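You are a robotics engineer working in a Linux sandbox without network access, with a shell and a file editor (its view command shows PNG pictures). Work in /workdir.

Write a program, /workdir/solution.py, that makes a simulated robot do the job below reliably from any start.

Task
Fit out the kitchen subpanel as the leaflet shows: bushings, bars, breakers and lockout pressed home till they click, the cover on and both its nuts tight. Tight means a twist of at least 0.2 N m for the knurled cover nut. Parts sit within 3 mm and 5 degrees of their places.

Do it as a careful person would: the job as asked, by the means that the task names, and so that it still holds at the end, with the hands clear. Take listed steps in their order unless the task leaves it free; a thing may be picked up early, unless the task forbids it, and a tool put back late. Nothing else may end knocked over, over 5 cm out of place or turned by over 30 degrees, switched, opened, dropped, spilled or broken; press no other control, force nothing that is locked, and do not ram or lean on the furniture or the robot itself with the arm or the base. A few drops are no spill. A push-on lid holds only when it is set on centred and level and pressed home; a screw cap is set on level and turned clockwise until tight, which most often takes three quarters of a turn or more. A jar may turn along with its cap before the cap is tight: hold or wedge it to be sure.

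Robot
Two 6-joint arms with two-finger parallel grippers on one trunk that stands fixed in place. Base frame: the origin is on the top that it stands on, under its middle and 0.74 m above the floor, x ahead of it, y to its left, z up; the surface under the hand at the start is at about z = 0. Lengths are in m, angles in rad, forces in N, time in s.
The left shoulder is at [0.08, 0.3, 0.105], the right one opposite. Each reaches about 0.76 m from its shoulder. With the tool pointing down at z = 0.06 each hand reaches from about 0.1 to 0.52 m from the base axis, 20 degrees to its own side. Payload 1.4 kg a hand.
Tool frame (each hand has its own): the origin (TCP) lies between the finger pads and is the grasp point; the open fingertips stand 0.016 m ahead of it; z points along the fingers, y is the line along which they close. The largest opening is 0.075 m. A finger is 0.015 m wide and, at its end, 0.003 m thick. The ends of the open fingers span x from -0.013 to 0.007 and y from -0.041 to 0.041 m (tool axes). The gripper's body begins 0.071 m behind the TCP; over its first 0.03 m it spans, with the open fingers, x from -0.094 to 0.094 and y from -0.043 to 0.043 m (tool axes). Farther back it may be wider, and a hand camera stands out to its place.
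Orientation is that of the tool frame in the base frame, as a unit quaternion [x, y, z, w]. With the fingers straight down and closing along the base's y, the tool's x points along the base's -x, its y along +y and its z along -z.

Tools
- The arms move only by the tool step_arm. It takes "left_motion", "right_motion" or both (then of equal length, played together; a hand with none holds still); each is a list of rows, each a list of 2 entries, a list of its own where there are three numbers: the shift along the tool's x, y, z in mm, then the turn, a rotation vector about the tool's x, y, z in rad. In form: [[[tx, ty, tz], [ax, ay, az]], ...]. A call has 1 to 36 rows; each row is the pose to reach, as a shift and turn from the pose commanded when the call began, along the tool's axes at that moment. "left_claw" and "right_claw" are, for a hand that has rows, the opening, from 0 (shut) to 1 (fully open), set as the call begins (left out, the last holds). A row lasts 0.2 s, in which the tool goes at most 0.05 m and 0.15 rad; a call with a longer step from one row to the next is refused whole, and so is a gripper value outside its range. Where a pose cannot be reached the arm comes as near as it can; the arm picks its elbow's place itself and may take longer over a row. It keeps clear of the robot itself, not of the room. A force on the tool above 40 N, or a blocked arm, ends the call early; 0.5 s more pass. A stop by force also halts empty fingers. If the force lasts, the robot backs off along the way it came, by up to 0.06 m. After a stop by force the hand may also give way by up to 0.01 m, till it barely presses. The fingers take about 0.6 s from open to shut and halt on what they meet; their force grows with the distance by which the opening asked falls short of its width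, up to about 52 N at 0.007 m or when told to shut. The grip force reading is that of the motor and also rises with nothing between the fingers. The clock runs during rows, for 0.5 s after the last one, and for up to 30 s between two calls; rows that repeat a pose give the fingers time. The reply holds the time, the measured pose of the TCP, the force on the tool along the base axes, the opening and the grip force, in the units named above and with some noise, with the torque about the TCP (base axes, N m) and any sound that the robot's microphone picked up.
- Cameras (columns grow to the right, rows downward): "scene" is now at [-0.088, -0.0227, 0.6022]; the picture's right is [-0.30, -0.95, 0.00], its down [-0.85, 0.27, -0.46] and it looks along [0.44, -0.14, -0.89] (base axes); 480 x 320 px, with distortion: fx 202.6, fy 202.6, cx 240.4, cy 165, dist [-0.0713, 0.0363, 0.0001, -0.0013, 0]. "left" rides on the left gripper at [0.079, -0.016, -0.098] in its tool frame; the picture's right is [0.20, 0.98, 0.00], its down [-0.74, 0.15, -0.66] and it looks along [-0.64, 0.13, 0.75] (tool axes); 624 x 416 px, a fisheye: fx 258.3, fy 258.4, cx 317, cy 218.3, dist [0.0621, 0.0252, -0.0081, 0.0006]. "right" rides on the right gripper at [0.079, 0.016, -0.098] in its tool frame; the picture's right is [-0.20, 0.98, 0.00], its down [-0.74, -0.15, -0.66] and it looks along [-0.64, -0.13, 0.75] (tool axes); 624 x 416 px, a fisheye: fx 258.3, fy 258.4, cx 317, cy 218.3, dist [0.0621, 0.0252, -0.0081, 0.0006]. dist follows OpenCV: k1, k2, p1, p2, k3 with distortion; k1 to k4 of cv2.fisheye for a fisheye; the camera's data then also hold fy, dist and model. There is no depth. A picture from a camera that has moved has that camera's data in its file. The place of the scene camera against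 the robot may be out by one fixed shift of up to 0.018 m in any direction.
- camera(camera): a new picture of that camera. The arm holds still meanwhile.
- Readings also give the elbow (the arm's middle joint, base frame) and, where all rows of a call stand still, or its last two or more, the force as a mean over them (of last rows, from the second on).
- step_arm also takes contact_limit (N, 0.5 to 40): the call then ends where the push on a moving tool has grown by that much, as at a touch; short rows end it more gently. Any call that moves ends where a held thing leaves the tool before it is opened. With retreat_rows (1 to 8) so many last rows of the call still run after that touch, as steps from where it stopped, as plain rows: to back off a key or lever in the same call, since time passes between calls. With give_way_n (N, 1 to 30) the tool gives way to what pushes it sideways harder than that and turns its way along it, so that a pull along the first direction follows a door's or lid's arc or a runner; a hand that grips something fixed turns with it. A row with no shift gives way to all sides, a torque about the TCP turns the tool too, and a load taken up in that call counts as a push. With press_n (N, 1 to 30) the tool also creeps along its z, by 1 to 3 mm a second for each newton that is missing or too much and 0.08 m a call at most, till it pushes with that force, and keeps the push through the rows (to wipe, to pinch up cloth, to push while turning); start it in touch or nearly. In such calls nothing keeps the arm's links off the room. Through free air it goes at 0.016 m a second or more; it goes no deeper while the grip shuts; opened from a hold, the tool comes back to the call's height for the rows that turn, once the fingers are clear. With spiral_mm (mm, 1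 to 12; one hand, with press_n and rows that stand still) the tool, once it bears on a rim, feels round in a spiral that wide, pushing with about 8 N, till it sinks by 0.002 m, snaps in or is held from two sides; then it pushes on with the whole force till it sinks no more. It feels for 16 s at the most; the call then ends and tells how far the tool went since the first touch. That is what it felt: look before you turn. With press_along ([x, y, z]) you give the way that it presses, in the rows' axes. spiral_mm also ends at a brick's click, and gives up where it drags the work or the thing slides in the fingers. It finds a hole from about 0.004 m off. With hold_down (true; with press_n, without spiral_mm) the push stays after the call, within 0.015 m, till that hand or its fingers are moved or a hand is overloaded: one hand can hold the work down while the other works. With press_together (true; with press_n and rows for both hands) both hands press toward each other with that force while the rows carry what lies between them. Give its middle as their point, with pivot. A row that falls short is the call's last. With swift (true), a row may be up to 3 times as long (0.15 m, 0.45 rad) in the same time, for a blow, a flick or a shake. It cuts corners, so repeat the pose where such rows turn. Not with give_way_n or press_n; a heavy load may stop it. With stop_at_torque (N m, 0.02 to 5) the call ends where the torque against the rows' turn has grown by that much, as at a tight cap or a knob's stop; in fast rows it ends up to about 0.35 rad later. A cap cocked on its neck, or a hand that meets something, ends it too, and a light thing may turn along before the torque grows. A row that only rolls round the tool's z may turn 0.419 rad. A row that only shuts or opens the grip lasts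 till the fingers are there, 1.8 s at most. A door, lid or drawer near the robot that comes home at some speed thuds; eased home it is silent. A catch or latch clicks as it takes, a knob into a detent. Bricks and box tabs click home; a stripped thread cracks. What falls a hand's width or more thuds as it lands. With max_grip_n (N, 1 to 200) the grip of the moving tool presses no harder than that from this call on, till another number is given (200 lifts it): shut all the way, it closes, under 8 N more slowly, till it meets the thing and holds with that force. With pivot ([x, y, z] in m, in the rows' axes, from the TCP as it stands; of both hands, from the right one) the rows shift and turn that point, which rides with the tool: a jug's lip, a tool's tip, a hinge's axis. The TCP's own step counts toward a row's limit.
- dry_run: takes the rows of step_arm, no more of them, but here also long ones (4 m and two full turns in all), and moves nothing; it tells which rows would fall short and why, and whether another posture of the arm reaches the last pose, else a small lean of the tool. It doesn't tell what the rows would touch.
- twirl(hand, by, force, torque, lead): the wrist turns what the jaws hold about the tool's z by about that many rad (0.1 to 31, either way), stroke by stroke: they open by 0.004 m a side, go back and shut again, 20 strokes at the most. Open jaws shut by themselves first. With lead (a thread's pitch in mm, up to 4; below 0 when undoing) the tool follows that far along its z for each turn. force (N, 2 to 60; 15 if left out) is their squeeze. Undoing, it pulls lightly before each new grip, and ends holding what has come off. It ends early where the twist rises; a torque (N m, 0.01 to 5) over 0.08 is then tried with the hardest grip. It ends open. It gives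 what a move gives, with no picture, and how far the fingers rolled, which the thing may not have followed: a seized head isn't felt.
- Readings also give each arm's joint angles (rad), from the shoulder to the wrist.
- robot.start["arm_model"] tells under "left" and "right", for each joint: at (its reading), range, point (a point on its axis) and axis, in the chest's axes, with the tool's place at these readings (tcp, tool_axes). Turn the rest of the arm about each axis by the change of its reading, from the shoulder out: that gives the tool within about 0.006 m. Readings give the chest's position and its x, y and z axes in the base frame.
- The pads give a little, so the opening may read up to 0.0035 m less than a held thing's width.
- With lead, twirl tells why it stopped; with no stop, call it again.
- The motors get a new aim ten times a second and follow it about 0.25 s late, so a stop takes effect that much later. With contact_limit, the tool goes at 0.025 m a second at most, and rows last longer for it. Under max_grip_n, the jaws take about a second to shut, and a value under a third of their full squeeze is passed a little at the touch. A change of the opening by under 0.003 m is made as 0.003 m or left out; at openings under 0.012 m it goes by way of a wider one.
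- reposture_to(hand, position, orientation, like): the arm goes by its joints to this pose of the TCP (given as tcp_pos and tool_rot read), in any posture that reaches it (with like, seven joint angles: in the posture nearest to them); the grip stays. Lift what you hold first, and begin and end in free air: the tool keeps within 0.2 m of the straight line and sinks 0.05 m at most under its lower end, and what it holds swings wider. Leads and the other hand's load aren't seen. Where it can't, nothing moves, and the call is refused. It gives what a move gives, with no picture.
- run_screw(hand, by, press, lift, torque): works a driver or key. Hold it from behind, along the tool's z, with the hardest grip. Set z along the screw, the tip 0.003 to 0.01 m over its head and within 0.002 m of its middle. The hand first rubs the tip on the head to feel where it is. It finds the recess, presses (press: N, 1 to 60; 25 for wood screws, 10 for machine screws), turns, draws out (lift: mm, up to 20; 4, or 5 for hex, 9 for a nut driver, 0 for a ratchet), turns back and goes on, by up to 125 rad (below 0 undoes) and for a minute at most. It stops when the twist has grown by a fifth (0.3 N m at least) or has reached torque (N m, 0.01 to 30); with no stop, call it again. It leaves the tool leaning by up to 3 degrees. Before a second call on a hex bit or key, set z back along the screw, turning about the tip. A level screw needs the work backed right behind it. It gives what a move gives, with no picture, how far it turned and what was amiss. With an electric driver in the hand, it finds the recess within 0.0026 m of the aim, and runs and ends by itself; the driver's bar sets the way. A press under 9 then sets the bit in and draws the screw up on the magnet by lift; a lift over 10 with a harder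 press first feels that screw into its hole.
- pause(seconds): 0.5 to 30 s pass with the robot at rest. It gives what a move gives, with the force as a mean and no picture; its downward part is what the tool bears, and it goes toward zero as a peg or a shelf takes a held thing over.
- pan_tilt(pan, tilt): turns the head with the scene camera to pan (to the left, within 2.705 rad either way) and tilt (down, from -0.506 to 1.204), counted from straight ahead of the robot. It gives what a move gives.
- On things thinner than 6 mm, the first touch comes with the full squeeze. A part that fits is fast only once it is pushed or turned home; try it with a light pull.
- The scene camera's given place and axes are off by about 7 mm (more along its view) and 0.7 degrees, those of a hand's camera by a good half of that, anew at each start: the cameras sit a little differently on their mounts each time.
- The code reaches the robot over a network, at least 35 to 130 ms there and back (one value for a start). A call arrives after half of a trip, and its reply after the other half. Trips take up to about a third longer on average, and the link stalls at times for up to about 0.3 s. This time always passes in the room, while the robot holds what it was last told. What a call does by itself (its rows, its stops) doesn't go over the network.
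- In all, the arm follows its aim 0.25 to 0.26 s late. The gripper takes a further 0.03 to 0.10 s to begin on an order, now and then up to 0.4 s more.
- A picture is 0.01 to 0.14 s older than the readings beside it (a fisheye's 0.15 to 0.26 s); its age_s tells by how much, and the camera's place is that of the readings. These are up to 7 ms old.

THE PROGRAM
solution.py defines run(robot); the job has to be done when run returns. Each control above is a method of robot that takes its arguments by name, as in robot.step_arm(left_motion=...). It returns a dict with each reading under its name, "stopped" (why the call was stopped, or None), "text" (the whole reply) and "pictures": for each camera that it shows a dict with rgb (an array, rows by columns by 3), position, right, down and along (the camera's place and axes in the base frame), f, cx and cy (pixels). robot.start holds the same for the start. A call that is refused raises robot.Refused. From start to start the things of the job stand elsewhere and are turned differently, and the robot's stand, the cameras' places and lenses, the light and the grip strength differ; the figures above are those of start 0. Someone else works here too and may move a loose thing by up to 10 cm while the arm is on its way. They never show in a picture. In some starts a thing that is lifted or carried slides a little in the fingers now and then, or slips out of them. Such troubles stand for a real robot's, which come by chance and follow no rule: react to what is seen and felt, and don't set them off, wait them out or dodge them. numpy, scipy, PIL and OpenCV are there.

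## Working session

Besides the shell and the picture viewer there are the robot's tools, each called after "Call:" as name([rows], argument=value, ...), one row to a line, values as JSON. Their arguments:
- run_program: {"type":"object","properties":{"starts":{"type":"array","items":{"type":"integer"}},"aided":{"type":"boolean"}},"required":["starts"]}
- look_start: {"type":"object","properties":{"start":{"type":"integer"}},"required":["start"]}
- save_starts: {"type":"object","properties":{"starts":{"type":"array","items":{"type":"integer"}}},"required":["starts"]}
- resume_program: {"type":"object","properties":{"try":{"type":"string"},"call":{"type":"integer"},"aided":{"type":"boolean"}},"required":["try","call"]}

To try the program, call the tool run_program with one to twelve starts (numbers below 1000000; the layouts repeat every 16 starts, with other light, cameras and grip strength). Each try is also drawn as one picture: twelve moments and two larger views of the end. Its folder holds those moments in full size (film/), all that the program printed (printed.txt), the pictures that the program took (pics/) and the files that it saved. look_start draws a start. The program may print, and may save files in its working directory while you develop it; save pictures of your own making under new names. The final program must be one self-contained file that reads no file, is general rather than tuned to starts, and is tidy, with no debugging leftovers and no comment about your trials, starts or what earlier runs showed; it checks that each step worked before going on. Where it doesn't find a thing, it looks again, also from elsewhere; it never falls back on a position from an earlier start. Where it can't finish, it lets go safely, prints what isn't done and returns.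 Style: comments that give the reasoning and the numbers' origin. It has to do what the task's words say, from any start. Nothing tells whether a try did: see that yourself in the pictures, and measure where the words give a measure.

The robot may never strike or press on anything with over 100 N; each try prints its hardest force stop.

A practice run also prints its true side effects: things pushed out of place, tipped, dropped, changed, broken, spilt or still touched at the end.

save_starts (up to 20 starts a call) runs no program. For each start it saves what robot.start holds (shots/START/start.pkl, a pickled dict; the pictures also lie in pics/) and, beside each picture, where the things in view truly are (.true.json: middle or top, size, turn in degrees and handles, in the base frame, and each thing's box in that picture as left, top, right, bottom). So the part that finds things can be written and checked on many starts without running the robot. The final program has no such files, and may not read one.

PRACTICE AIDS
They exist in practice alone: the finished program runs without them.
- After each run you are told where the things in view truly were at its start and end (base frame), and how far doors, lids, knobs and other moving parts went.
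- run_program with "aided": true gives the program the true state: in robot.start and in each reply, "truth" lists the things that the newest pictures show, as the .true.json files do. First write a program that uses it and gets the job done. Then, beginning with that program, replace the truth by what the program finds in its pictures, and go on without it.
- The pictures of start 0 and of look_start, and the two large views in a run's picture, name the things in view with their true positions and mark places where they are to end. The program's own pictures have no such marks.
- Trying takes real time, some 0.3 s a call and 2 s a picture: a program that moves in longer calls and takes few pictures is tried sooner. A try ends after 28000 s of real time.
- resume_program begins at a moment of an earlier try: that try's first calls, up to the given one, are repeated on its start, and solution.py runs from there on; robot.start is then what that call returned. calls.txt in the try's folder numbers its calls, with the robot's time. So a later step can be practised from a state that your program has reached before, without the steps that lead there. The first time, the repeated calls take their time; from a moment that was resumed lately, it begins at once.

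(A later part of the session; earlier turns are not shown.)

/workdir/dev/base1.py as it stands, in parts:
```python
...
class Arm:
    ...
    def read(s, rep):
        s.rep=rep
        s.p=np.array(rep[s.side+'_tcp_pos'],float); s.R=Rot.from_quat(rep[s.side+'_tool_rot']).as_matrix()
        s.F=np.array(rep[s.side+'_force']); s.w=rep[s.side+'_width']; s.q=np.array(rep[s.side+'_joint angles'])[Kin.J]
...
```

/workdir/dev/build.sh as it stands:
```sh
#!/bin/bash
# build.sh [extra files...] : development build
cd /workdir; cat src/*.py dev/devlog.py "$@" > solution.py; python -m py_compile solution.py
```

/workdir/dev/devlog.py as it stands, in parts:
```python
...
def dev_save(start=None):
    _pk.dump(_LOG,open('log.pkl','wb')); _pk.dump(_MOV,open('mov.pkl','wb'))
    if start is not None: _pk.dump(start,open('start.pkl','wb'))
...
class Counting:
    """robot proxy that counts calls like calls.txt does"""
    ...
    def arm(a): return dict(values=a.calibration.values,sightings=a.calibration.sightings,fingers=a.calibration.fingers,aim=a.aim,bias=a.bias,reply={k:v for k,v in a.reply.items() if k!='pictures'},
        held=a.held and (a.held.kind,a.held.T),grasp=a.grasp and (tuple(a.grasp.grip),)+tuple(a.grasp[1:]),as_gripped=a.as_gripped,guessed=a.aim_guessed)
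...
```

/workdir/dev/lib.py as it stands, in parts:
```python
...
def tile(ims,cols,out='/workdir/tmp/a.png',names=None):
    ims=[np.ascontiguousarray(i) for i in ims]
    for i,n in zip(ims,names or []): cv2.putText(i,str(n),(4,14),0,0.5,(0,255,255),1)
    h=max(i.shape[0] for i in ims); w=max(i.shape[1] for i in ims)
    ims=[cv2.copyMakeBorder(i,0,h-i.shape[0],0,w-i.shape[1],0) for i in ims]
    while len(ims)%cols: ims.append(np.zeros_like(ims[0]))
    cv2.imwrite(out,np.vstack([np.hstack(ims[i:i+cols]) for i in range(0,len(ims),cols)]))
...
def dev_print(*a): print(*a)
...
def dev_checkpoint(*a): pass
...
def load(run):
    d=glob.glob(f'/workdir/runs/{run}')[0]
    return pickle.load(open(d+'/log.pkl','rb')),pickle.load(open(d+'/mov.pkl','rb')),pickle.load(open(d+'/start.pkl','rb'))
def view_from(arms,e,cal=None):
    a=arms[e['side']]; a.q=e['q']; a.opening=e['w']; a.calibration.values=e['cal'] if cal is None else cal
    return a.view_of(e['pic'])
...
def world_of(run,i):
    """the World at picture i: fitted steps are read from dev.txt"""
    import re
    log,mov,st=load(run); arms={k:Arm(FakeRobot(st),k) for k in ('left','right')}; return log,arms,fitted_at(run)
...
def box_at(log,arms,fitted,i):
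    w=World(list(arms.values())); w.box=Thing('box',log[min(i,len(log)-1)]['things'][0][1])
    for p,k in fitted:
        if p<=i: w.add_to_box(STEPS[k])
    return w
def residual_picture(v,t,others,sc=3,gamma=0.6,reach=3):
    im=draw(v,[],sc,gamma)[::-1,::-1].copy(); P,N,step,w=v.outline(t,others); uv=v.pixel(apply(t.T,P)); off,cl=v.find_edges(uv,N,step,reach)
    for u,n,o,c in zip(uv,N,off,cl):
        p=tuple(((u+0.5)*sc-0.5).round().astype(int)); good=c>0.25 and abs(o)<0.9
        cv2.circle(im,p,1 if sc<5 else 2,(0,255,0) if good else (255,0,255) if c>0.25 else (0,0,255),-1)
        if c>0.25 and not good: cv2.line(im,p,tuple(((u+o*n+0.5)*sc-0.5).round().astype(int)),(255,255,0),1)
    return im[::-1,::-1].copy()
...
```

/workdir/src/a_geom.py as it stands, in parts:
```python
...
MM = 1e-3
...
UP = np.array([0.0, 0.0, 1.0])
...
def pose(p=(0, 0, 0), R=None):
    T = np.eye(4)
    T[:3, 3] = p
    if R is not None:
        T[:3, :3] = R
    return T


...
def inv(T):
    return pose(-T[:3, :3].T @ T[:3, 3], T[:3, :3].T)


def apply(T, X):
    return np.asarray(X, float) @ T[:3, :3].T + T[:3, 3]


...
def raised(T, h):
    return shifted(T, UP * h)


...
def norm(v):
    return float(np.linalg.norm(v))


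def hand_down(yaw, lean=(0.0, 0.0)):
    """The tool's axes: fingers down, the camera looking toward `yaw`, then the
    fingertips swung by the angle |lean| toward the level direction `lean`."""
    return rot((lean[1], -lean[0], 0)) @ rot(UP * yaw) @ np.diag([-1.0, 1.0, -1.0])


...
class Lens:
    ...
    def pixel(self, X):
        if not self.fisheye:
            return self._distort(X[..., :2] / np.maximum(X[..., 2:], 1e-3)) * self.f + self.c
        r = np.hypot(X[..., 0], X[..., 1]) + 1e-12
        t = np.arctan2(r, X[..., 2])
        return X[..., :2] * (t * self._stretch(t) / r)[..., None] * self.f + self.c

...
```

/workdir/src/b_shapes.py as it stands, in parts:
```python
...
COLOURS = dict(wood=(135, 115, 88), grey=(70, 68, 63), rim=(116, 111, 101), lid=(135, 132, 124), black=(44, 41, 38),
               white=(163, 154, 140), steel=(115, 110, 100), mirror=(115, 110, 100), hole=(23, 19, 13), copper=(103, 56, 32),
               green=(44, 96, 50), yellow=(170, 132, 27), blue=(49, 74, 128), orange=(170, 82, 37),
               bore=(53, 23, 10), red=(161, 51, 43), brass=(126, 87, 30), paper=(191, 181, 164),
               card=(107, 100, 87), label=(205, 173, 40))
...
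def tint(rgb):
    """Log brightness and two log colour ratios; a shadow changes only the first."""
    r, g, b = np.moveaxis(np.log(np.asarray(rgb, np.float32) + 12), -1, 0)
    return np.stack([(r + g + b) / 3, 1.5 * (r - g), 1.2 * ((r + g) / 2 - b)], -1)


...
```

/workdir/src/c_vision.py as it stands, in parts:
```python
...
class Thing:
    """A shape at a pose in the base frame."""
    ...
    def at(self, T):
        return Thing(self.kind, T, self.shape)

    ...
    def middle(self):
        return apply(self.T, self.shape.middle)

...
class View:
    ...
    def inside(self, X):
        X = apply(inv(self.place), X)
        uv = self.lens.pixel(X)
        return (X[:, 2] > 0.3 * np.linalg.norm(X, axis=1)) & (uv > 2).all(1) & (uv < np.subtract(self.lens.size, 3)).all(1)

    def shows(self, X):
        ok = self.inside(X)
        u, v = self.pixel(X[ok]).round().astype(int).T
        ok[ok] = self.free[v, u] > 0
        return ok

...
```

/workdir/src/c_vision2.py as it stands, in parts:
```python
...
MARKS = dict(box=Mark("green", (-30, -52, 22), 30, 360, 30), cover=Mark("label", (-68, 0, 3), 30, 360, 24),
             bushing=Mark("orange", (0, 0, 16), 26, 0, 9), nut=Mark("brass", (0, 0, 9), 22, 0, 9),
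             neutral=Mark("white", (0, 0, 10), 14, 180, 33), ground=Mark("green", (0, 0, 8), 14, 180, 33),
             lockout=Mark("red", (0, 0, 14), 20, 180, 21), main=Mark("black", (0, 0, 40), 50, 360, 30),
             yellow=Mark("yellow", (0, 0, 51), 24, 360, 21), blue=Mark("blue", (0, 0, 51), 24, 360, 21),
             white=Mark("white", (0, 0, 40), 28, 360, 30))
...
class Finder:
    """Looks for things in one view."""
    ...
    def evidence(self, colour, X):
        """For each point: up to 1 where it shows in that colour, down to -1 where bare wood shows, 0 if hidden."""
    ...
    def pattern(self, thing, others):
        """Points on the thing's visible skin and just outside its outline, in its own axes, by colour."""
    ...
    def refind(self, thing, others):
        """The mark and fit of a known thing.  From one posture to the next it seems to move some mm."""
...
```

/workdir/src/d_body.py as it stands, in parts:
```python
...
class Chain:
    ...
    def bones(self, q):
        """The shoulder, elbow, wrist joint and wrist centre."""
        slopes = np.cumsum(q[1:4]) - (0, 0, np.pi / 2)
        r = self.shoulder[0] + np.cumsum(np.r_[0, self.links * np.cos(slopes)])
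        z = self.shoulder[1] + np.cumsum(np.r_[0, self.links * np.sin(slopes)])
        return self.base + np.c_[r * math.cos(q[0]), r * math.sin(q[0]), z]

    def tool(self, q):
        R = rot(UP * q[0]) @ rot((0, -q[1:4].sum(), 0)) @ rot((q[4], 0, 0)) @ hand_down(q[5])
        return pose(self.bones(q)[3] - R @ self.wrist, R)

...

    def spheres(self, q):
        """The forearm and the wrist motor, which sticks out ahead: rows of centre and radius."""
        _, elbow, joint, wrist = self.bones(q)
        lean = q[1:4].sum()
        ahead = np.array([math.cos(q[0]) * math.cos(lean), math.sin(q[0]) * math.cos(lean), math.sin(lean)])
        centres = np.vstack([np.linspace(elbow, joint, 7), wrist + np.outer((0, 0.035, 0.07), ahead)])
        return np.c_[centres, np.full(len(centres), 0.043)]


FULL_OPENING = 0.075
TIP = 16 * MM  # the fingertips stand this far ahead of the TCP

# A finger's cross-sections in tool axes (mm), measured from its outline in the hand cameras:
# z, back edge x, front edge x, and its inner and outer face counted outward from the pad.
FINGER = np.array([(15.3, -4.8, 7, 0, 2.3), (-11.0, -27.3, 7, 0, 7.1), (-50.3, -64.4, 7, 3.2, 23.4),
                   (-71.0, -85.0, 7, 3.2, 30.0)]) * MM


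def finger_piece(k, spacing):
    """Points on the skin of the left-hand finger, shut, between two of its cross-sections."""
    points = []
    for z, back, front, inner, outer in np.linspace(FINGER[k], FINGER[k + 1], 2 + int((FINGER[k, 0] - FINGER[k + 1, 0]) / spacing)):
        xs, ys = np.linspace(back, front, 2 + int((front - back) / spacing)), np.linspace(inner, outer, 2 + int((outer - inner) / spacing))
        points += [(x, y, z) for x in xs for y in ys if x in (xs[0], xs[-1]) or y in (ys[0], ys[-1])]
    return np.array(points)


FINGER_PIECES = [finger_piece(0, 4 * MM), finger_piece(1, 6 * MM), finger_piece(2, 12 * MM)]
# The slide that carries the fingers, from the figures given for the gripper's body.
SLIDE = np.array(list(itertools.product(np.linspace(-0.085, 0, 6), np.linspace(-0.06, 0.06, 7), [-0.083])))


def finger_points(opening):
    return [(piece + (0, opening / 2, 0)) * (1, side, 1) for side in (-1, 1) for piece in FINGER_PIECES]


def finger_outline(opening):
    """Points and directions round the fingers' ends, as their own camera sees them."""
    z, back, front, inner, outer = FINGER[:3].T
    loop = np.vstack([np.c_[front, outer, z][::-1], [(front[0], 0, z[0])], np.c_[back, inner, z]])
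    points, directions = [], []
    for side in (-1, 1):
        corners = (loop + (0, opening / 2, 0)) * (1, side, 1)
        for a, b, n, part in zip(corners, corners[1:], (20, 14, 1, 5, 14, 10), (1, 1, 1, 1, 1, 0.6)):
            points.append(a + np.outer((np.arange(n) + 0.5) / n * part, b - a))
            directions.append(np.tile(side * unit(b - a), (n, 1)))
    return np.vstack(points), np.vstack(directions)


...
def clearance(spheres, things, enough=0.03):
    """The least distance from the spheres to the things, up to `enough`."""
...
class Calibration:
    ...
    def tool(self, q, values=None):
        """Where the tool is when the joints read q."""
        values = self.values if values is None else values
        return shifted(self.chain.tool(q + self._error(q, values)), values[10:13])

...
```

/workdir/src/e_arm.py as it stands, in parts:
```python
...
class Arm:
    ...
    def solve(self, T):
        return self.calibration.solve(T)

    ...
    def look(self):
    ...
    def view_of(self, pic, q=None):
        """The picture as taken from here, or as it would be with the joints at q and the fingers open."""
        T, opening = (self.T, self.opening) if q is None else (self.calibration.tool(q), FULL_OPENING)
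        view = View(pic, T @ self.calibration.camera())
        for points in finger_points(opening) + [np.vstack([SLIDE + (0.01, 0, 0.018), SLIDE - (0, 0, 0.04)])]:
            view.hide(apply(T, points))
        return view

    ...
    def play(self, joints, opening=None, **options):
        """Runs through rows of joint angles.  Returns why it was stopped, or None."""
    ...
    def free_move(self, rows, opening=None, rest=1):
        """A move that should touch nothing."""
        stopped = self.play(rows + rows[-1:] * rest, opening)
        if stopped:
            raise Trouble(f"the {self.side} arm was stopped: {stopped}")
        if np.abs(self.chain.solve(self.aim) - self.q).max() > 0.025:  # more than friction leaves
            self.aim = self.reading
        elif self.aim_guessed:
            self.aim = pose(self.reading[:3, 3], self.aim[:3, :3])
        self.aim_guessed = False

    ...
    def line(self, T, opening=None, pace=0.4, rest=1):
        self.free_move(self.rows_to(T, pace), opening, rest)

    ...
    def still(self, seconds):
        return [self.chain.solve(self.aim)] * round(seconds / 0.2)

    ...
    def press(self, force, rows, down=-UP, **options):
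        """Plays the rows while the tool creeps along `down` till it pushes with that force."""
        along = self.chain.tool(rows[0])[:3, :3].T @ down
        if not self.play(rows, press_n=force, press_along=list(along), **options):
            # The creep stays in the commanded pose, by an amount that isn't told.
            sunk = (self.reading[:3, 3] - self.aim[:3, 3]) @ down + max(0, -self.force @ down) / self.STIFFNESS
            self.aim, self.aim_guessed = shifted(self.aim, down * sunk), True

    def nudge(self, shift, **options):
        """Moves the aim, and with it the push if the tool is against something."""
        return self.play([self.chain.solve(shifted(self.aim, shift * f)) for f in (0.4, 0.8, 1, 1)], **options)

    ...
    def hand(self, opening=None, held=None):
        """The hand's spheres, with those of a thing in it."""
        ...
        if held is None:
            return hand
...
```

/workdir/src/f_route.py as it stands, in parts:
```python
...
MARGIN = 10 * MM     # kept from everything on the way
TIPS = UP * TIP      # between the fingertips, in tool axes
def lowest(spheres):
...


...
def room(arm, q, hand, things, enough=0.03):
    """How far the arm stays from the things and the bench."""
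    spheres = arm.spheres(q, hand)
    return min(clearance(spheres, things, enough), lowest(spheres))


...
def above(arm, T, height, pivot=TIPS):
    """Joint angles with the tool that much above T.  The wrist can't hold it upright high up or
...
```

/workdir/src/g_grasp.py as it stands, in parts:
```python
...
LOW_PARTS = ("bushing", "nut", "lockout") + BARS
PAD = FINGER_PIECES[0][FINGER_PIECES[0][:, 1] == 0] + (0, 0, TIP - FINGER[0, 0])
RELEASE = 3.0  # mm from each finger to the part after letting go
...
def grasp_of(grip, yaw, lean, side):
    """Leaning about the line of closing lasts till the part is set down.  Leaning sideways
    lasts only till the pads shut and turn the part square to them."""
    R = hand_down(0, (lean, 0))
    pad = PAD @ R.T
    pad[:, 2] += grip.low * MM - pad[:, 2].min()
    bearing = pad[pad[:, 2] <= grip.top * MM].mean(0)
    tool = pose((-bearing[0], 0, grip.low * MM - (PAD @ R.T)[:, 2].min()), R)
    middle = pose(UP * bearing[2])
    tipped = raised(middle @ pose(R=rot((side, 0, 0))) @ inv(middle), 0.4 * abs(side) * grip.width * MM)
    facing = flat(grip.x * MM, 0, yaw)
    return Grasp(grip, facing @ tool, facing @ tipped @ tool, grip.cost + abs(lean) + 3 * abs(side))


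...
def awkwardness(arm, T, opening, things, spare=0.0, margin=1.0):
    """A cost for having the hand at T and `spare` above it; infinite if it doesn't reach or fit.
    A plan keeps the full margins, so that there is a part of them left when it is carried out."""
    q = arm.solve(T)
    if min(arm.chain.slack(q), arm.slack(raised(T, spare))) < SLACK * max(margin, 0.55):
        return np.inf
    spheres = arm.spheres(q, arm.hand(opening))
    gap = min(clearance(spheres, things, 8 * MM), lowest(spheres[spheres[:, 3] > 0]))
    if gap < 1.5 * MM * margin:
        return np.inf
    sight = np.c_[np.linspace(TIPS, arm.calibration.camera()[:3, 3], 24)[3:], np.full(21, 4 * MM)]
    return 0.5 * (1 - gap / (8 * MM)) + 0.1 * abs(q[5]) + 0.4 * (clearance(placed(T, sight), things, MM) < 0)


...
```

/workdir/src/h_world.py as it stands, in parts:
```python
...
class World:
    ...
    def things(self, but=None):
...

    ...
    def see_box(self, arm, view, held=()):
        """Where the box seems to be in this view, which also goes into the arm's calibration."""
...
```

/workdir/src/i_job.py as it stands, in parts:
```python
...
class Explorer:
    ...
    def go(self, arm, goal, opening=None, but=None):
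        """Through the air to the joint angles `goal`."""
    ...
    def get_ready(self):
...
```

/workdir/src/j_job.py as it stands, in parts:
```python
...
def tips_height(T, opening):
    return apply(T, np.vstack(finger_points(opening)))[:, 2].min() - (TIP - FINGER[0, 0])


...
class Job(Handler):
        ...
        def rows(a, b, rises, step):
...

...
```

```bash
cd /workdir; cat > dev/e9.py <<'E'
import traceback
def run(robot):
    job=Job(Counting(robot)); _JOB[0]=job; job.dev_things=lambda: job.world.things()
    def touch(arm,f=4,t=1.2):
        out=[]
        for k in range(12):
            z=arm.T[2,3]; arm.press(f,arm.still(t)); out.append((round((z-arm.T[2,3])*1000,1),arm.force[2]))
            if z-arm.T[2,3]<0.0005: break
        return out
    try:
        job.get_ready(); arm=job.right; w=job.world; dev_checkpoint()
        for f in (2,3,4,5,8):
            for r in (0.22,0.4):
                T=pose((0.06+r,-0.3,0.15),hand_down(0)); 
                try:
                    job.go(arm,above(arm,T,0),0.045); z=arm.T[2,3]; arm.press(f,arm.still(1.2)); a=z-arm.T[2,3]; f1=arm.force[2]; z=arm.T[2,3]; arm.press(f,arm.still(1.2))
                    dev_print('speed',f,r,round(a*1000,1),round((z-arm.T[2,3])*1000,1),f1,arm.force[2])
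                except Trouble as t: dev_print('TROUBLE',t)
        for opening,lean,ds in ((0.045,0.0,(-2,12,22,34,46)),(0.045,-0.35,(30,45,60,75,90,105)),(0.015,0.0,(-2,)),(0.045,0.3,(-2,))):
            for d in ds:
                T=w.box.T@pose((-0.1-d*MM,0.08,0.085),hand_down(0,(lean,0))); T=T@pose(-TIPS)
                try:
                    job.go(arm,above(arm,T,0.01),opening); arm.line(raised(T,-0.012)); v=arm.look(); box=w.see_box(arm,v)
                    if box is None: box=w.box.T
                    o=touch(arm)
                    v=arm.look(); box2=w.see_box(arm,v)
                    if box2 is None: box2=box
                    rim=[apply(inv(arm.T)@b,[(-0.1,0.08,0.062)])[0]*1000 for b in (box,box2)]
                    dev_print('probe',lean,d,'rim in tool',rim[0].round(1),rim[1].round(1),'tips',round(tips_height(inv(box)@arm.T,opening)*1000,1),round(tips_height(inv(box2)@arm.T,opening)*1000,1),o)
                    arm.line(raised(T,0.01))
                except Trouble as t: dev_print('TROUBLE',t)
    except Exception: dev_print(traceback.format_exc())
    finally: dev_save(job.robot.start)
E
dev/build.sh dev/e9.py
```

```text
(no output)
```

Call:
run_program(starts=[21])

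```text
start 21: the program ran to its end; ended at 299 s after 184 calls; force stops 0; side effects: none; picture: runs/015_start21/film.png
truly, at the start (base frame, m): subpanel cover middle [0.28, 0.171, 0.015], turned -75.0 degrees; cable bushing middle [0.219, -0.399, 0.011], turned -111.0 degrees; cable bushing middle [0.23, -0.47, 0.011], turned -58.0 degrees; cable bushing middle [0.153, -0.475, 0.011], turned -101.0 degrees; cable bushing middle [0.251, -0.619, 0.011], turned -96.0 degrees; white neutral bar middle [0.537, 0.033, 0.011], turned -79.0 degrees; green ground bar middle [0.553, 0.131, 0.011], turned -83.0 degrees; wide main breaker middle [0.421, -0.405, 0.034], turned -101.0 degrees; yellow topped breaker middle [0.311, -0.535, 0.034], turned -98.0 degrees; blue topped breaker middle [0.314, -0.417, 0.034], turned -92.0 degrees; white topped breaker middle [0.473, -0.602, 0.034], turned -65.0 degrees; yellow topped breaker middle [0.431, -0.519, 0.034], turned -80.0 degrees; yellow topped breaker middle [0.374, -0.63, 0.034], turned -108.0 degrees; blue topped breaker middle [0.335, -0.485, 0.034], turned -95.0 degrees; knurled cover nut middle [0.448, 0.11, 0.007], turned -95.0 degrees; knurled cover nut middle [0.664, 0.026, 0.007], turned -89.0 degrees
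truly, at the end (base frame, m): subpanel cover middle [0.28, 0.171, 0.015], turned -75.0 degrees; cable bushing middle [0.219, -0.399, 0.011], turned -111.0 degrees; cable bushing middle [0.23, -0.47, 0.011], turned -58.0 degrees; cable bushing middle [0.153, -0.475, 0.011], turned -101.0 degrees; cable bushing middle [0.251, -0.619, 0.011], turned -96.0 degrees; white neutral bar middle [0.537, 0.033, 0.011], turned -79.0 degrees; green ground bar middle [0.553, 0.131, 0.011], turned -83.0 degrees; wide main breaker middle [0.421, -0.405, 0.034], turned -101.0 degrees; yellow topped breaker middle [0.311, -0.535, 0.034], turned -98.0 degrees; blue topped breaker middle [0.314, -0.417, 0.034], turned -92.0 degrees; white topped breaker middle [0.473, -0.602, 0.034], turned -65.0 degrees; yellow topped breaker middle [0.431, -0.519, 0.034], turned -80.0 degrees; yellow topped breaker middle [0.374, -0.63, 0.034], turned -108.0 degrees; blue topped breaker middle [0.335, -0.485, 0.034], turned -95.0 degrees; knurled cover nut middle [0.448, 0.11, 0.007], turned -95.0 degrees; knurled cover nut middle [0.664, 0.026, 0.007], turned -89.0 degrees
```

```bash
cd /workdir; grep -E "probe|speed|TROUBLE|Error" runs/015_start21/dev.txt | sed 's/np.float64//g' | cut -c1-260
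```

```text
[74s p15 m21] speed 2 0.22 3.7 4.3 1.4 2.3
[80s p15 m24] speed 2 0.4 5.3 6.3 1.8 1.4
[86s p15 m27] speed 3 0.22 5.8 5.8 2.7 1.3
[92s p15 m30] speed 3 0.4 9.0 6.8 2.0 2.2
[98s p15 m33] speed 4 0.22 7.1 8.1 0.7 1.4
[104s p15 m36] speed 4 0.4 10.6 10.1 1.8 2.2
[110s p15 m39] speed 5 0.22 9.8 10.1 1.6 -0.1
[116s p15 m42] speed 5 0.4 14.2 12.7 0.3 1.7
[122s p15 m45] speed 8 0.22 16.0 15.1 1.5 2.1
[128s p15 m48] speed 8 0.4 21.3 19.4 2.6 1.8
[136s p17 m52] probe 0.0 -2 rim in tool [ 0.9  1.4 17.5] [ 0.3  1.  17.8] tips 63.4 63.8 [((8.9), (1.2)), ((0.5), (6.4))]
[150s p19 m60] probe 0.0 12 rim in tool [-14.9   2.7   5.9] [-14.9   2.5   6. ] tips 51.9 52.0 [((8.7), (0.8)), ((8.6), (1.6)), ((3.6), (5.6)), ((0.7), (3.4)), ((0.2), (7.4))]
[164s p21 m68] probe 0.0 22 rim in tool [-22.9   2.3  -2.8] [-22.9   2.4  -3.3] tips 43.2 42.6 [((8.4), (1.0)), ((9.1), (0.7)), ((8.7), (1.7)), ((4.5), (5.2)), ((0.2), (4.9))]
[184s p23 m79] probe 0.0 34 rim in tool [-37.2   2.9 -18.7] [-37.1   2.9 -18.9] tips 27.6 27.5 [((8.3), (1.1)), ((8.5), (1.5)), ((8.3), (1.2)), ((8.8), (1.8)), ((8.2), (0.8)), ((2.4), (5.5)), ((0.7), (4.7)), ((0.4), (7.4))]
[203s p25 m90] probe 0.0 46 rim in tool [-45.8   0.6 -28.7] [-45.6   1.4 -28.3] tips 17.4 18.1 [((8.9), (1.6)), ((8.2), (0.9)), ((8.8), (1.9)), ((8.1), (1.5)), ((7.8), (0.4)), ((8.3), (1.8)), ((6.5), (9.1)), ((-0.1), (5.3))]
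[215s p27 m96] probe -0.35 30 rim in tool [-25.    1.4  -4.1] [-24.2   1.5  -4.5] tips 50.0 49.3 [((16.8), (0.4)), ((4.7), (4.6)), ((0.1), (7.5))]
[225s p29 m102] probe -0.35 45 rim in tool [-36.7   2.7 -19.2] [-37.8   2.5 -19.7] tips 40.2 40.0 [((16.8), (0.5)), ((14.1), (7.3)), ((0.1), (7.0))]
[237s p31 m109] probe -0.35 60 rim in tool [-45.3   2.1 -29.5] [-46.2   3.8 -28.7] tips 32.5 33.6 [((16.9), (0.6)), ((16.7), (1.9)), ((3.8), (0.2)), ((0.1), (-0.1))]
[249s p33 m116] probe -0.35 75 rim in tool [-57.9   0.4 -38.5] [-59.4   1.9 -37.4] tips 28.0 29.7 [((16.3), (1.4)), ((16.3), (1.3)), ((10.0), (12.6)), ((-0.2), (10.7))]
[262s p35 m123] probe -0.35 90 rim in tool [-73.9  -0.2 -44.2] [-73.9  -0.2 -44.2] tips 29.1 29.1 [((16.2), (1.4)), ((16.1), (0.8)), ((11.9), (17.1)), ((-0.3), (13.6))]
[274s p37 m130] probe -0.35 105 rim in tool [-88.1  -0.6 -48.6] [-88.1  -0.6 -48.6] tips 29.0 29.0 [((16.2), (0.9)), ((15.8), (1.5)), ((12.5), (14.6)), ((-0.0), (10.8))]
[286s p39 m136] probe 0.0 -2 rim in tool [-0.5 -0.6 17.7] [-0.4 -0.5 17.3] tips 63.7 63.3 [((8.3), (1.7)), ((2.1), (4.1)), ((0.1), (6.0))]
[297s p41 m142] probe 0.3 -2 rim in tool [-0.2  1.8 17.1] [-0.1  1.7 17.4] tips 60.8 61.1 [((5.6), (1.8)), ((4.3), (8.5)), ((-0.1), (5.2))]
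```

```bash
cd /workdir; cp -r src src_013; python - <<'E'
import re
def sub(f,a,b,n=1):
    s=open(f).read(); assert s.count(a)>=1,(f,a); assert n==0 or s.count(a)==n,(f,a,s.count(a)); open(f,'w').write(s.replace(a,b))
f='src/d_body.py'
s=open(f).read()
i=s.index('FULL_OPENING = 0.075'); j=s.index('def finger_outline')
s=s[:i]+'''FULL_OPENING = 0.075

# A finger's cross-sections in tool axes (mm): z, back edge x, front edge x, and its inner and outer face
# counted outward from the pad.  The first table is measured from its outline in the hand cameras, the
# second by touching it to an edge: it is felt 2 mm sooner than seen, and has a heel that the camera misses.
FINGER = np.array([(15.3, -4.8, 7, 0, 2.3), (-11, -27.3, 7, 0, 7.1), (-50.3, -64.4, 7, 3.2, 23.4), (-71, -85, 7, 3.2, 30)]) * MM
FELT_FINGER = np.array([(17.5, -4.8, 7, 0, 2.3), (-9, -28, 7, 0, 6.8), (-33, -51, 7, 2, 16.5), (-49, -92, 7, 3.2, 23),
                        (-71, -94, 7, 3.2, 30)]) * MM
TIP = FELT_FINGER[0, 0]
# The slide that carries the fingers, from the figures given for the gripper's body.
SLIDE = np.array(list(itertools.product(np.linspace(-0.085, 0, 6), np.linspace(-0.06, 0.06, 7), [-0.083])))


def skin_between(a, b, spacing):
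    """Points on the skin of the left-hand finger, shut, between two of its cross-sections."""
    points = []
    for z, back, front, inner, outer in np.linspace(a, b, 2 + int(np.abs(a - b).max() / spacing)):
        xs, ys = np.linspace(back, front, 2 + int((front - back) / spacing)), np.linspace(inner, outer, 2 + int((outer - inner) / spacing))
        points += [(x, y, z) for x in xs for y in ys if x in (xs[0], xs[-1]) or y in (ys[0], ys[-1])]
    return np.array(points)


SEEN_SKIN = [skin_between(a, b, 8 * MM) for a, b in zip(FINGER, FINGER[1:])]
FELT_SKIN = [skin_between(a, b, s * MM) for a, b, s in zip(FELT_FINGER, FELT_FINGER[1:], (4, 6, 9, 14))]


def finger_points(opening, skin=FELT_SKIN):
    return [(piece + (0, opening / 2, 0)) * (1, side, 1) for side in (-1, 1) for piece in skin]


'''+s[j:]
open(f,'w').write(s)
sub(f,'''    def spheres(self, q):
        """The forearm''','''    def own_room(self, q, hand):
        """How far the hand's spheres stay outside the 54 mm that the controller keeps clear round the upper arm."""
        shoulder, elbow = self.bones(q)[:2]
        centres, bone = apply(self.tool(q), hand[:, :3]) - shoulder, elbow - shoulder
        nearest = np.outer(np.clip(centres @ bone / (bone @ bone), 0, 1), bone)
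        return (np.linalg.norm(centres - nearest, axis=1) - hand[:, 3]).min() - 54 * MM

    def spheres(self, q):
        """The forearm''')
f='src/e_arm.py'
sub(f,"for points in finger_points(opening) +","for points in finger_points(opening, SEEN_SKIN) +")
sub(f,'''        """A move that should touch nothing."""
        stopped = self.play(rows + rows[-1:] * rest, opening)
        if stopped:
            raise''','''        """A move that should touch nothing.  If it is stopped, the arm goes back the way it came."""
        way = np.array([self.q] + rows)
        stopped = self.play(rows + rows[-1:] * rest, opening)
        if stopped:
            self.play(list(way[np.abs(way - self.q).max(1).argmin()::-1]))
            raise''')
sub(f,'''    def nudge(self''','''    def touch(self, force, most, down=-UP):
        """Lets the tool creep down till it bears on something; returns whether it did so within `most`.
        In free air it goes at least 1.5 mm a second for each newton."""
        first = self.reading[:3, 3] @ down
        for seconds in itertools.chain([min(most / MM / 3 / force + 0.6, 3.0)], itertools.repeat(1.0)):
            before = self.reading[:3, 3] @ down
            self.press(force, self.still(seconds), down)
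            sunk = self.reading[:3, 3] @ down
            if sunk - before < 0.7 * MM * force * seconds or sunk - first > most:
                return sunk - first <= most

    def nudge(self''')
f='src/f_route.py'
sub(f,'''    """How far the arm stays from the things and the bench."""
    spheres = arm.spheres(q, hand)
    return min(clearance(spheres, things, enough), lowest(spheres))''','''    """How far the arm stays from the things, the bench and itself."""
    spheres = arm.spheres(q, hand)
    return min(clearance(spheres, things, enough), lowest(spheres), arm.chain.own_room(q, hand) + MARGIN / 2)''')
f='src/g_grasp.py'
sub(f,"PAD = FINGER_PIECES[0][FINGER_PIECES[0][:, 1] == 0] + (0, 0, TIP - FINGER[0, 0])","PAD = FELT_SKIN[0][FELT_SKIN[0][:, 1] == 0]")
sub(f,'''    spheres = arm.spheres(q, arm.hand(opening))
    gap = min(clearance(spheres, things, 8 * MM), lowest(spheres[spheres[:, 3] > 0]))
    if gap''','''    hand = arm.hand(opening)
    spheres = arm.spheres(q, hand)
    gap = min(clearance(spheres, things, 8 * MM), lowest(spheres[spheres[:, 3] > 0]))
    if q[1] > 1.3:  # only a steep upper arm can be in the way, down there or above
        gap = min([gap] + [arm.chain.own_room(arm.solve(raised(T, h)), hand) for h in (0, 0.04, 0.08)])
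    if gap''')
f='src/j_job.py'
sub(f,"[:, 2].min() - (TIP - FINGER[0, 0])","[:, 2].min()")
E
cd dev; cat t9.py | head -40; python - <<'E'
from lib import *
d=pickle.load(open('../runs/014_start21/dry.pkl','rb'))
log,mov,st=load('014_start21')
class R: start=st
arm=Arm(R,'right'); hand=arm.hand(0.045); ch=arm.chain; print(len(hand))
r=np.array([(ch.own_room(q,hand)*1000,'meet' in t,q[1]) for q,T,t in d if 'its end' not in t])
print('bad with room>1.5',np.sort(r[(r[:,1]==1)&(r[:,0]>1.5),0]).round(), 'ok with room<1.5',((r[:,1]==0)&(r[:,0]<1.5)).sum(),'min q1 with room<8',r[r[:,0]<8,2].min())
for q in ([-0.3,2.14,-2.09,-0.06,0,-0.54],[-1.03,1.91,-2.41,0.67,0.63,-0.18]): print(ch.own_room(np.array(q),hand))
E
```

```text
exec(open('/workdir/dev/lib.py').read())
for s in [int(a) for a in sys.argv[1:]] or range(16):
    st=start(s); job=Job(FakeRobot(st)); job.find_box(); w=job.world; w.loose=truth(s); out=[]; t0=time.time()
    for stp in STEPS[:-1]:
        then=job.cost_of_fitting(stp)
        ways = [(job.right, then), (job.right, lambda grasp: FERRY_COST + 0.3), (job.left, lambda grasp: FERRY_COST + 0.3)]
        parts=w.of_kind(stp.kind)
        if not parts: out.append('?'+stp.kind); w.add_to_box(stp); continue
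        plans = [(grasp.cost, part, k, grasp) for part in parts for k,(arm, after) in enumerate(ways) if (grasp := best_grasp(arm, part, job.obstacles(arm, part), after))]
        if plans:
            c,part,k,g=min(plans,key=lambda p:p[0])
            out.append(f"{stp.kind[:3]}{['',':R',':L'][k]}{GRIPS[stp.kind].index(g.grip) or ''}:{np.arccos(-g.hold[2,2]):.1f}/{norm(twist_to(g.hold,g.reach)[3:]):.1f}".replace(':0.0/0.0','').replace('0.','.'))
        else:
            part=parts[0]; t1=time.time(); r=[(a.side,job.plan_rake(a,part)) for a in job.arms]
            out.append(f"[{stp.kind} {part.T[:2,3]} r={min(norm((part.T[:3,3]-a.chain.base)) for a in job.arms):.3f} rake {[(s_,p[2],round(np.arccos(-p[0][2,2]),1),p[3][:2]) for s_,p in r if p]} {time.time()-t1:.0f}s]")
        w.loose.remove(part); w.add_to_box(stp)
    print(s,' '.join(out),round(time.time()-t0),flush=True)
958
bad with room>1.5 [  7.   8.  12.  13.  32.  57.  62.  66. 101. 122.] ok with room<1.5 88 min q1 with room<8 1.3959668178358897
-0.005647931759559334
0.0006272588135806875
```

```bash
cd /workdir; sed -i 's/outside the 54 mm/outside the 56 mm/; s/\.min() - 54 \* MM/.min() - 56 * MM/' src/d_body.py; grep -nE "neutral|ground" runs/013_start4/dev.txt | head -30 | cut -c1-170; python dev/sum.py 013_start4 2>/dev/null | head -5 | cut -c1-200; cat dev/t24.py
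```

```text
19:[46s p8 m11] survey right [-0.88  0.95 -0.7  -0.13 -0.03 -0.77] missing ['blue', 'bushing', 'ground', 'cover', 'main', 'neutral', 'nut']
21:[51s p9 m12] survey right [-0.85  1.02 -0.81 -0.09 -0.03 -0.  ] missing ['blue', 'bushing', 'ground', 'cover', 'neutral', 'nut']
23:[54s p10 m13] survey right [-0.83  1.42 -1.34 -0.05 -0.03 -0.02] missing ['bushing', 'ground', 'cover', 'neutral', 'nut']
24:[57s p11 m14] survey right [-0.85  0.92 -0.75  0.26 -0.04  0.01] missing ['bushing', 'ground', 'cover', 'neutral', 'nut']
25:[64s p12 m15]     new ground [0.556 0.132 0.002] -24
27:[64s p12 m15]     new neutral [ 0.579 -0.052 -0.002] -4
37:[91s p18 m22]     see neutral 0.44 0.86 49 0.4 [-9.5  1.9 -7.  -1.   0.   0.5]
149:[324s p49 m138] ===== 4 neutral cpu 36
151:[329s p50 m139]     see ground 0.0 0.88 109 0.34 [-6.6  7.2  2.1  0.2 -0.   1. ]
152:[329s p50 m139]   pick right neutral 76 [ 3.8 15.1 -5.9  0.   0.  -0.5] z -9.9 cost 1.1 lean 0.5 0.1
153:[331s p51 m140]     see ground 0.0 0.88 142 0.32 [-4.2  6.1  2.9  0.1  0.2  1. ]
154:[331s p51 m140]   pick right neutral 76 [ 0.8 -2.1  0.4  0.   0.  -0.2] z -9.5 cost 1.2 lean 0.6 0.1
155:[333s p52 m141]     see ground 0.0 0.88 79 0.3 [-2.2  3.4  4.6  0.1  0.3  1.5]
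156:[333s p52 m141]   pick right neutral 21 [ 0.7  5.3  3.8  0.   0.  -0.5] z -5.7 cost 1.2 lean 0.6 0.1
163:[358s p54 m157]   align neutral 14 [ 1.2 -3.7  2.5 -0.2 -0.5  0.5]
166:[362s p55 m161]   align neutral 14 [ 0.1  0.1 -1.3  0.   0.2 -0.5]
204:[408s p57 m188] TROUBLE the neutral isn't home
208:[417s p60 m191]   pick right neutral 76 [ 0.8  2.6 -5.6  0.   0.   0. ] z 13.9 cost 0.89 lean 0.0 0.0
210:[420s p61 m192]   pick right neutral 21 [ -3.6 -13.3 -14.4   0.    0.   -7. ] z -0.5 cost 0.89 lean 0.0 0.0
211:[420s p61 m192] TROUBLE the neutral can't be gripped where it is
214:[424s p63 m194] TROUBLE no neutral is within reach
218:[436s p66 m197] survey right [ 0.84  1.37 -1.28 -0.06 -0.03 -0.78] missing ['neutral']
220:[439s p67 m198] survey right [ 0.85  0.92 -0.74  0.26 -0.05  0.01] missing ['neutral']
222:[443s p68 m199] survey right [ 0.45  1.91 -1.78 -0.11 -0.03 -0.07] missing ['neutral']
224:[447s p69 m200] survey right [-0.86  1.04 -0.83 -0.08 -0.03  0.01] missing ['neutral']
226:[450s p70 m201] survey right [-0.84  1.43 -1.36 -0.05 -0.03 -0.01] missing ['neutral']
228:[455s p71 m202] survey right [ 0.34  0.86 -0.62  0.2  -0.04 -0.76] missing ['neutral']
230:[459s p72 m203] survey right [ 1.1   1.01 -0.79 -0.09 -0.03  0.  ] missing ['neutral']
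234:[468s p73 m205]     new neutral [0.367 0.278 0.001] 11
237:[475s p74 m206]   pick left neutral 76 [ -2.3 -18.2  -1.4   0.    0.   -0.6] z -0.4 cost 0.92 lean 0.0 0.0
## 013_start4
<1 bushing> [198s p32 m70] SLID 4.3 [0.6 3.2 1. ]
<3 bushing> [276s p41 m110] note right None ["right OOR: row 15 (row 15: the arm would meet the robot's body; short by 0.001 m and 0.0 rad)"]
   [276s p41 m110] raked [-44.3 -19.5 1. ] [2.5 0.6 4.5]
<4 neutral> [375s p55 m168] note right stopped in row 2: the force on the tool passed its limit at 43 N [, 'stopped in row 2: the force on the tool pass
from lib import *
import warnings; warnings.simplefilter('ignore')
use={('010_start10',38),('010_start10',40),('010_start10',37),('010_start7',52),('010_start7',53),('010_start9',60),('010_start9',68),('010_start9',72),('013_start14',62),('013_start14',63),('013_start14',69),('013_start14',73),('013_start4',50),('013_start4',51),('013_start4',83),('013_start4',87),('013_start5',41),('013_start5',47),('013_start5',51)}
poses=pickle.load(open('/workdir/tmp/bars.pkl','rb')); items=[]
for e,v,box,things,held in set2():
    if (e['run'],e['i']) in use:
        for r,i,k,h,T in poses:
            if (r,i)==(e['run'],e['i']) and norm(T[:3,3]-v.place[:3,3])<0.225: items.append([v,k,T,[box]+[t for t in things if t.kind!=k]])
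G=dict(wb=7,lb=40,hb=12.8,ws=5.2,ls=37.8,ht=21.6)
def score(G,keep=False):
    out={'neutral':[],'ground':[]}
    sh={k:Shape([block(c,G['wb'],G['lb'],(0,G['hb'])),block('mirror',G['ws'],G['ls'],(G['hb'],G['ht']))]) for k,c in(('neutral','white'),('ground','green'))}
    for it in items:
        v,k,T,o=it; t=Thing(k,T,sh[k]); f=v.fit(t,o,spread_of(3,3,1,3),(3,2,2))
        P,N,step,w=v.outline(t.at(f.T),o); off,cl=v.find_edges(v.pixel(apply(f.T,P)),N,step,2.5)
        out[k].append((np.average((cl>0.25)*np.exp(-0.5*(off/0.6)**2),weights=w),f.share))
        if keep: it[2]=f.T
    return np.mean([a[0] for k in out for a in out[k]]),{k:np.mean(out[k],0).round(3) for k in out}
best=score(G,True); print(len(items),best)
for rnd,d in enumerate((0.6,0.4,0.2)):
    for key in ('hb','ht','ws','ls'):
        for sgn in (1,-1):
            while True:
                G2=dict(G); G2[key]=round(G[key]+sgn*d,2); s=score(G2)
                if s[0]>best[0]+0.001: G,best=G2,score(G2,True)
                else: break
    print(G,best,flush=True)
```

```bash
cd /workdir; sed -n 149,172p runs/013_start4/dev.txt | cut -c1-150; cd dev; cat > t32.py <<'E'
from lib import *
# colour match of known parts in given pictures: run:idx:kind
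ims=[];names=[]
for a in sys.argv[1:]:
    run,i,kind=a.split(':'); i=int(i)
    log,arms,fitted=world_of(run,i); e=log[i]; v=view_from(arms,e); w=box_at(log,arms,fitted,i)
    things=[Thing(k,T) for k,T in log[min(i+1,len(log)-1)]['things'][1:]]
    F=Finder(v)
    for t in things:
        if t.kind!=kind or not v.shows(t.middle[None])[0] and not v.inside(t.middle[None])[0]: continue
        o=[w.box]+[x for x in things if x is not t]
        m,f=F.refind(t,o); t2=t.at(f.T)
        skin,ring=F.pattern(t2,o); 
        info={c:(len(P),round(float(F.evidence(c,apply(t2.T,P)[None]).mean()),2)) for c,P in skin.items()}
        key=MARKS[kind].colour; uv=v.pixel(apply(t2.T,skin[key])).round().astype(int); uv=uv[v.free[uv[:,1].clip(0,415),uv[:,0].clip(0,623)]>0]
        print(a,round(m,2),round(f.share,2),info,'tint',np.percentile(F.tint[uv[:,1],uv[:,0]],[20,50,80],axis=0).round(2).tolist(),'ref',tint(COLOURS[key]).round(2))
        im=residual_picture(v,t2,o,4); c=v.pixel(t2.middle[None])[0]; c=(np.array([624,416])-c)*4
        x,y=int(np.clip(c[0]-200,0,624*4-400)),int(np.clip(c[1]-200,0,416*4-400)); ims.append(im[y:y+400,x:x+400]); names.append(a)
tile(ims,4,names=names)
E
python t32.py 013_start4:49:ground 013_start4:50:ground 013_start4:51:ground 013_start4:51:neutral; grep -hE "see (ground|blue|yellow|white|main|bushing|nut|lockout|cover|neutral) 0\.[0-3][0-9]? 0\.[6-9]" ../runs/013_*/dev.txt | awk '{print $5}' | sort | uniq -c;  grep -E "see (blue|cover|main|white|nut) 0\.[0-3][0-9]? 0\.[6-9]" ../runs/013_*/dev.txt | cut -c9-100 | head -20
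```

```text
[324s p49 m138] ===== 4 neutral cpu 36
[324s p49 m138]   ckpt 187 
[329s p50 m139]     see ground 0.0 0.88 109 0.34 [-6.6  7.2  2.1  0.2 -0.   1. ]
[329s p50 m139]   pick right neutral 76 [ 3.8 15.1 -5.9  0.   0.  -0.5] z -9.9 cost 1.1 lean 0.5 0.1
[331s p51 m140]     see ground 0.0 0.88 142 0.32 [-4.2  6.1  2.9  0.1  0.2  1. ]
[331s p51 m140]   pick right neutral 76 [ 0.8 -2.1  0.4  0.   0.  -0.2] z -9.5 cost 1.2 lean 0.6 0.1
[333s p52 m141]     see ground 0.0 0.88 79 0.3 [-2.2  3.4  4.6  0.1  0.3  1.5]
[333s p52 m141]   pick right neutral 21 [ 0.7  5.3  3.8  0.   0.  -0.5] z -5.7 cost 1.2 lean 0.6 0.1
[343s p52 m149]   bench 5.7 [5.8 1.7 4.8]
[348s p52 m154]   at grasp [-0.5  0.4 -3.4] [-5.  -1.9 -2.1]
[350s p52 m155]   gripped 8.6 10.4 [1.2 0.9 0. ] [-6.1 -1.6 -1.2]
[350s p53 m155]     hold 0.46 94 [ 0.1 -0.7  0.1  0.3 -0.   0.1]
[358s p54 m157]     held 589 0.81 [-0.1  0.1  0.1] 0.81 [-0.2  0.2 -0. ] 8.6
[358s p54 m157]     box 0.62 571 [-1.5  0.9  0.3 -0.1  0.4 -0.3]
[358s p54 m157]   align neutral 14 [ 1.2 -3.7  2.5 -0.2 -0.5  0.5]
[362s p55 m161]     held 589 0.80 [ 0.  -0.1  0. ] 0.80 [ 0.  -0.1  0. ] 8.6
[362s p55 m161]     box 0.61 555 [-1.4  0.5  0.8 -0.2  0.4 -0.2]
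[362s p55 m161]   align neutral 14 [ 0.1  0.1 -1.3  0.   0.2 -0.5]
[363s p55 m162]   ckpt 217 aligned
[366s p55 m163]   lowered [-0.5  0.6  4.6  0.2  0.2 -0.2] [-0.2  0.2  4. ]
[368s p55 m164]   press 14 [-1.1 -3.8 34.6] [-2.2 -5.6 17.1] 8.6
[370s p55 m165]   press 21 [-1.6 -3.9 33.7] [-2.4 -5.  20.6] 8.6
[372s p55 m166]   press 30 [-3.3 -2.8 28.8] [-1.9 -9.4 32.3] 9.0
[374s p55 m167]   nudge [-3.5 -2.6 28.5] [ -0.9 -12.6  36.9]
013_start4:49:ground 0.0 0.88 {np.str_('green'): (92, -0.04), np.str_('mirror'): (101, -0.06)} tint [[3.73, -0.66, 0.35], [3.85, -0.43, 0.4], [4.17, -0.18, 0.42]] ref [ 4.28 -0.99  0.27]
013_start4:50:ground 0.0 0.88 {np.str_('green'): (95, -0.11), np.str_('mirror'): (98, -0.08)} tint [[3.74, -0.58, 0.37], [3.79, -0.47, 0.4], [4.06, -0.28, 0.44]] ref [ 4.28 -0.99  0.27]
013_start4:51:ground 0.0 0.89 {np.str_('green'): (125, -0.09), np.str_('mirror'): (107, -0.14)} tint [[3.78, -0.48, 0.38], [3.81, -0.39, 0.42], [4.01, -0.13, 0.44]] ref [ 4.28 -0.99  0.27]
     14 blue
      5 cover
     10 ground
      2 nut
      1 white
     13 yellow
013_start14/dev.txt:[178s p26 m68]     see blue 0.39 0.94 80 0.36 [ 1.3 -9.1 -2.2 -0.8 -0.6 
013_start14/dev.txt:[205s p33 m81]     see blue 0.32 0.94 73 0.37 [-1.4 -1.7 -0.6 -0.6 -0.4 
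013_start14/dev.txt:[311s p58 m135]     see nut 0.36 0.7 76 0.4 [-17.8   0.6  -4.2  -0.3  -0
013_start14/dev.txt:[527s p83 m241]     see white 0.35 0.94 61 0.24 [-0.6  5.   2.5 -0.3 -0.
013_start4/dev.txt:[81s p15 m19]     see cover 0.27 0.94 161 0.24 [-7.   2.7 -5.9 -1.   0.7 
013_start4/dev.txt:[95s p19 m23]     see cover 0.29 0.97 209 0.35 [ 4.2 -2.9  2.7  0.4 -0.5 
013_start4/dev.txt:[171s p29 m54]     see blue 0.03 0.69 30 0.26 [ 1.4  0.6 -0.3 -0.1  0.  -
013_start4/dev.txt:[264s p39 m104]     see blue 0.02 0.94 78 0.24 [ 0.7 -3.6  1.5 -0.2  0.3 
013_start4/dev.txt:[266s p40 m105]     see blue 0.16 0.83 56 0.21 [ 0.9 -3.1  1.8 -0.2 -0.  
013_start4/dev.txt:[284s p44 m113]     see blue 0.35 0.85 103 0.25 [-4.1  0.6 -1.9 -1.   0.1
013_start4/dev.txt:[286s p45 m114]     see blue 0.11 0.95 58 0.21 [-2.4 -1.9 -2.9 -1.   0.  
013_start4/dev.txt:[468s p73 m205]     see cover 0.24 0.94 161 0.24 [-3.3  1.7 -3.6 -0.3  0.
013_start4/dev.txt:[672s p97 m313]     see blue 0.14 0.8 53 0.19 [-1.7 -1.8 -0.8 -0.2  0.6 -
013_start5/dev.txt:[76s p15 m18]     see blue 0.26 0.81 122 0.21 [-3.2 -2.6  0.4 -1.6  1.1  
013_start5/dev.txt:[78s p16 m19]     see blue 0.0 0.95 60 0.17 [-6.1 -3.8  1.1 -1.2  0.2 -0.
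013_start5/dev.txt:[221s p32 m99]     see blue 0.3 0.93 84 0.24 [-3.9 -0.7  1.9 -0.3  0.2 -1
013_start5/dev.txt:[223s p33 m100]     see blue 0.01 0.88 50 0.2 [-2.7  0.5  1.8  0.2  0.   
013_start5/dev.txt:[223s p33 m100]     see blue 0.0 0.64 34 0.24 [ 1.4 -0.2  0.1  0.1 -0.  -
013_start5/dev.txt:[239s p36 m110]     see blue 0.27 0.62 113 0.27 [ 2.1 -1.9 -2.8 -0.  -0. 
013_start5/dev.txt:[279s p41 m130]     see nut 0.0 0.62 78 0.21 [ 3.9 -1.3  1.8 -0.1  0.3 -0
```

```bash
cd /workdir/dev; python t32.py 013_start4:49:ground 013_start4:51:neutral 013_start4:38:blue 013_start4:14:cover 013_start5:15:blue 013_start5:40:nut 013_start14:82:white 2>&1 | sed 's/np.str_//g' | cut -c1-260
```

```text
013_start4:49:ground 0.0 0.88 {('mirror'): (101, -0.06), ('green'): (92, -0.04)} tint [[3.73, -0.66, 0.35], [3.85, -0.43, 0.4], [4.17, -0.18, 0.42]] ref [ 4.28 -0.99  0.27]
Traceback (most recent call last):
  File "/workdir/dev/t32.py", line 16, in <module>
    print(a,round(m,2),round(f.share,2),info,'tint',np.percentile(F.tint[uv[:,1],uv[:,0]],[20,50,80],axis=0).round(2).tolist(),'ref',tint(COLOURS[key]).round(2))
                                                    ~~~~~~~~~~~~~^^^^^^^^^^^^^^^^^^^^^^^^^^^^^^^^^^^^^^^^^^^
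IndexError: index -1 is out of bounds for axis 0 with size 0
```

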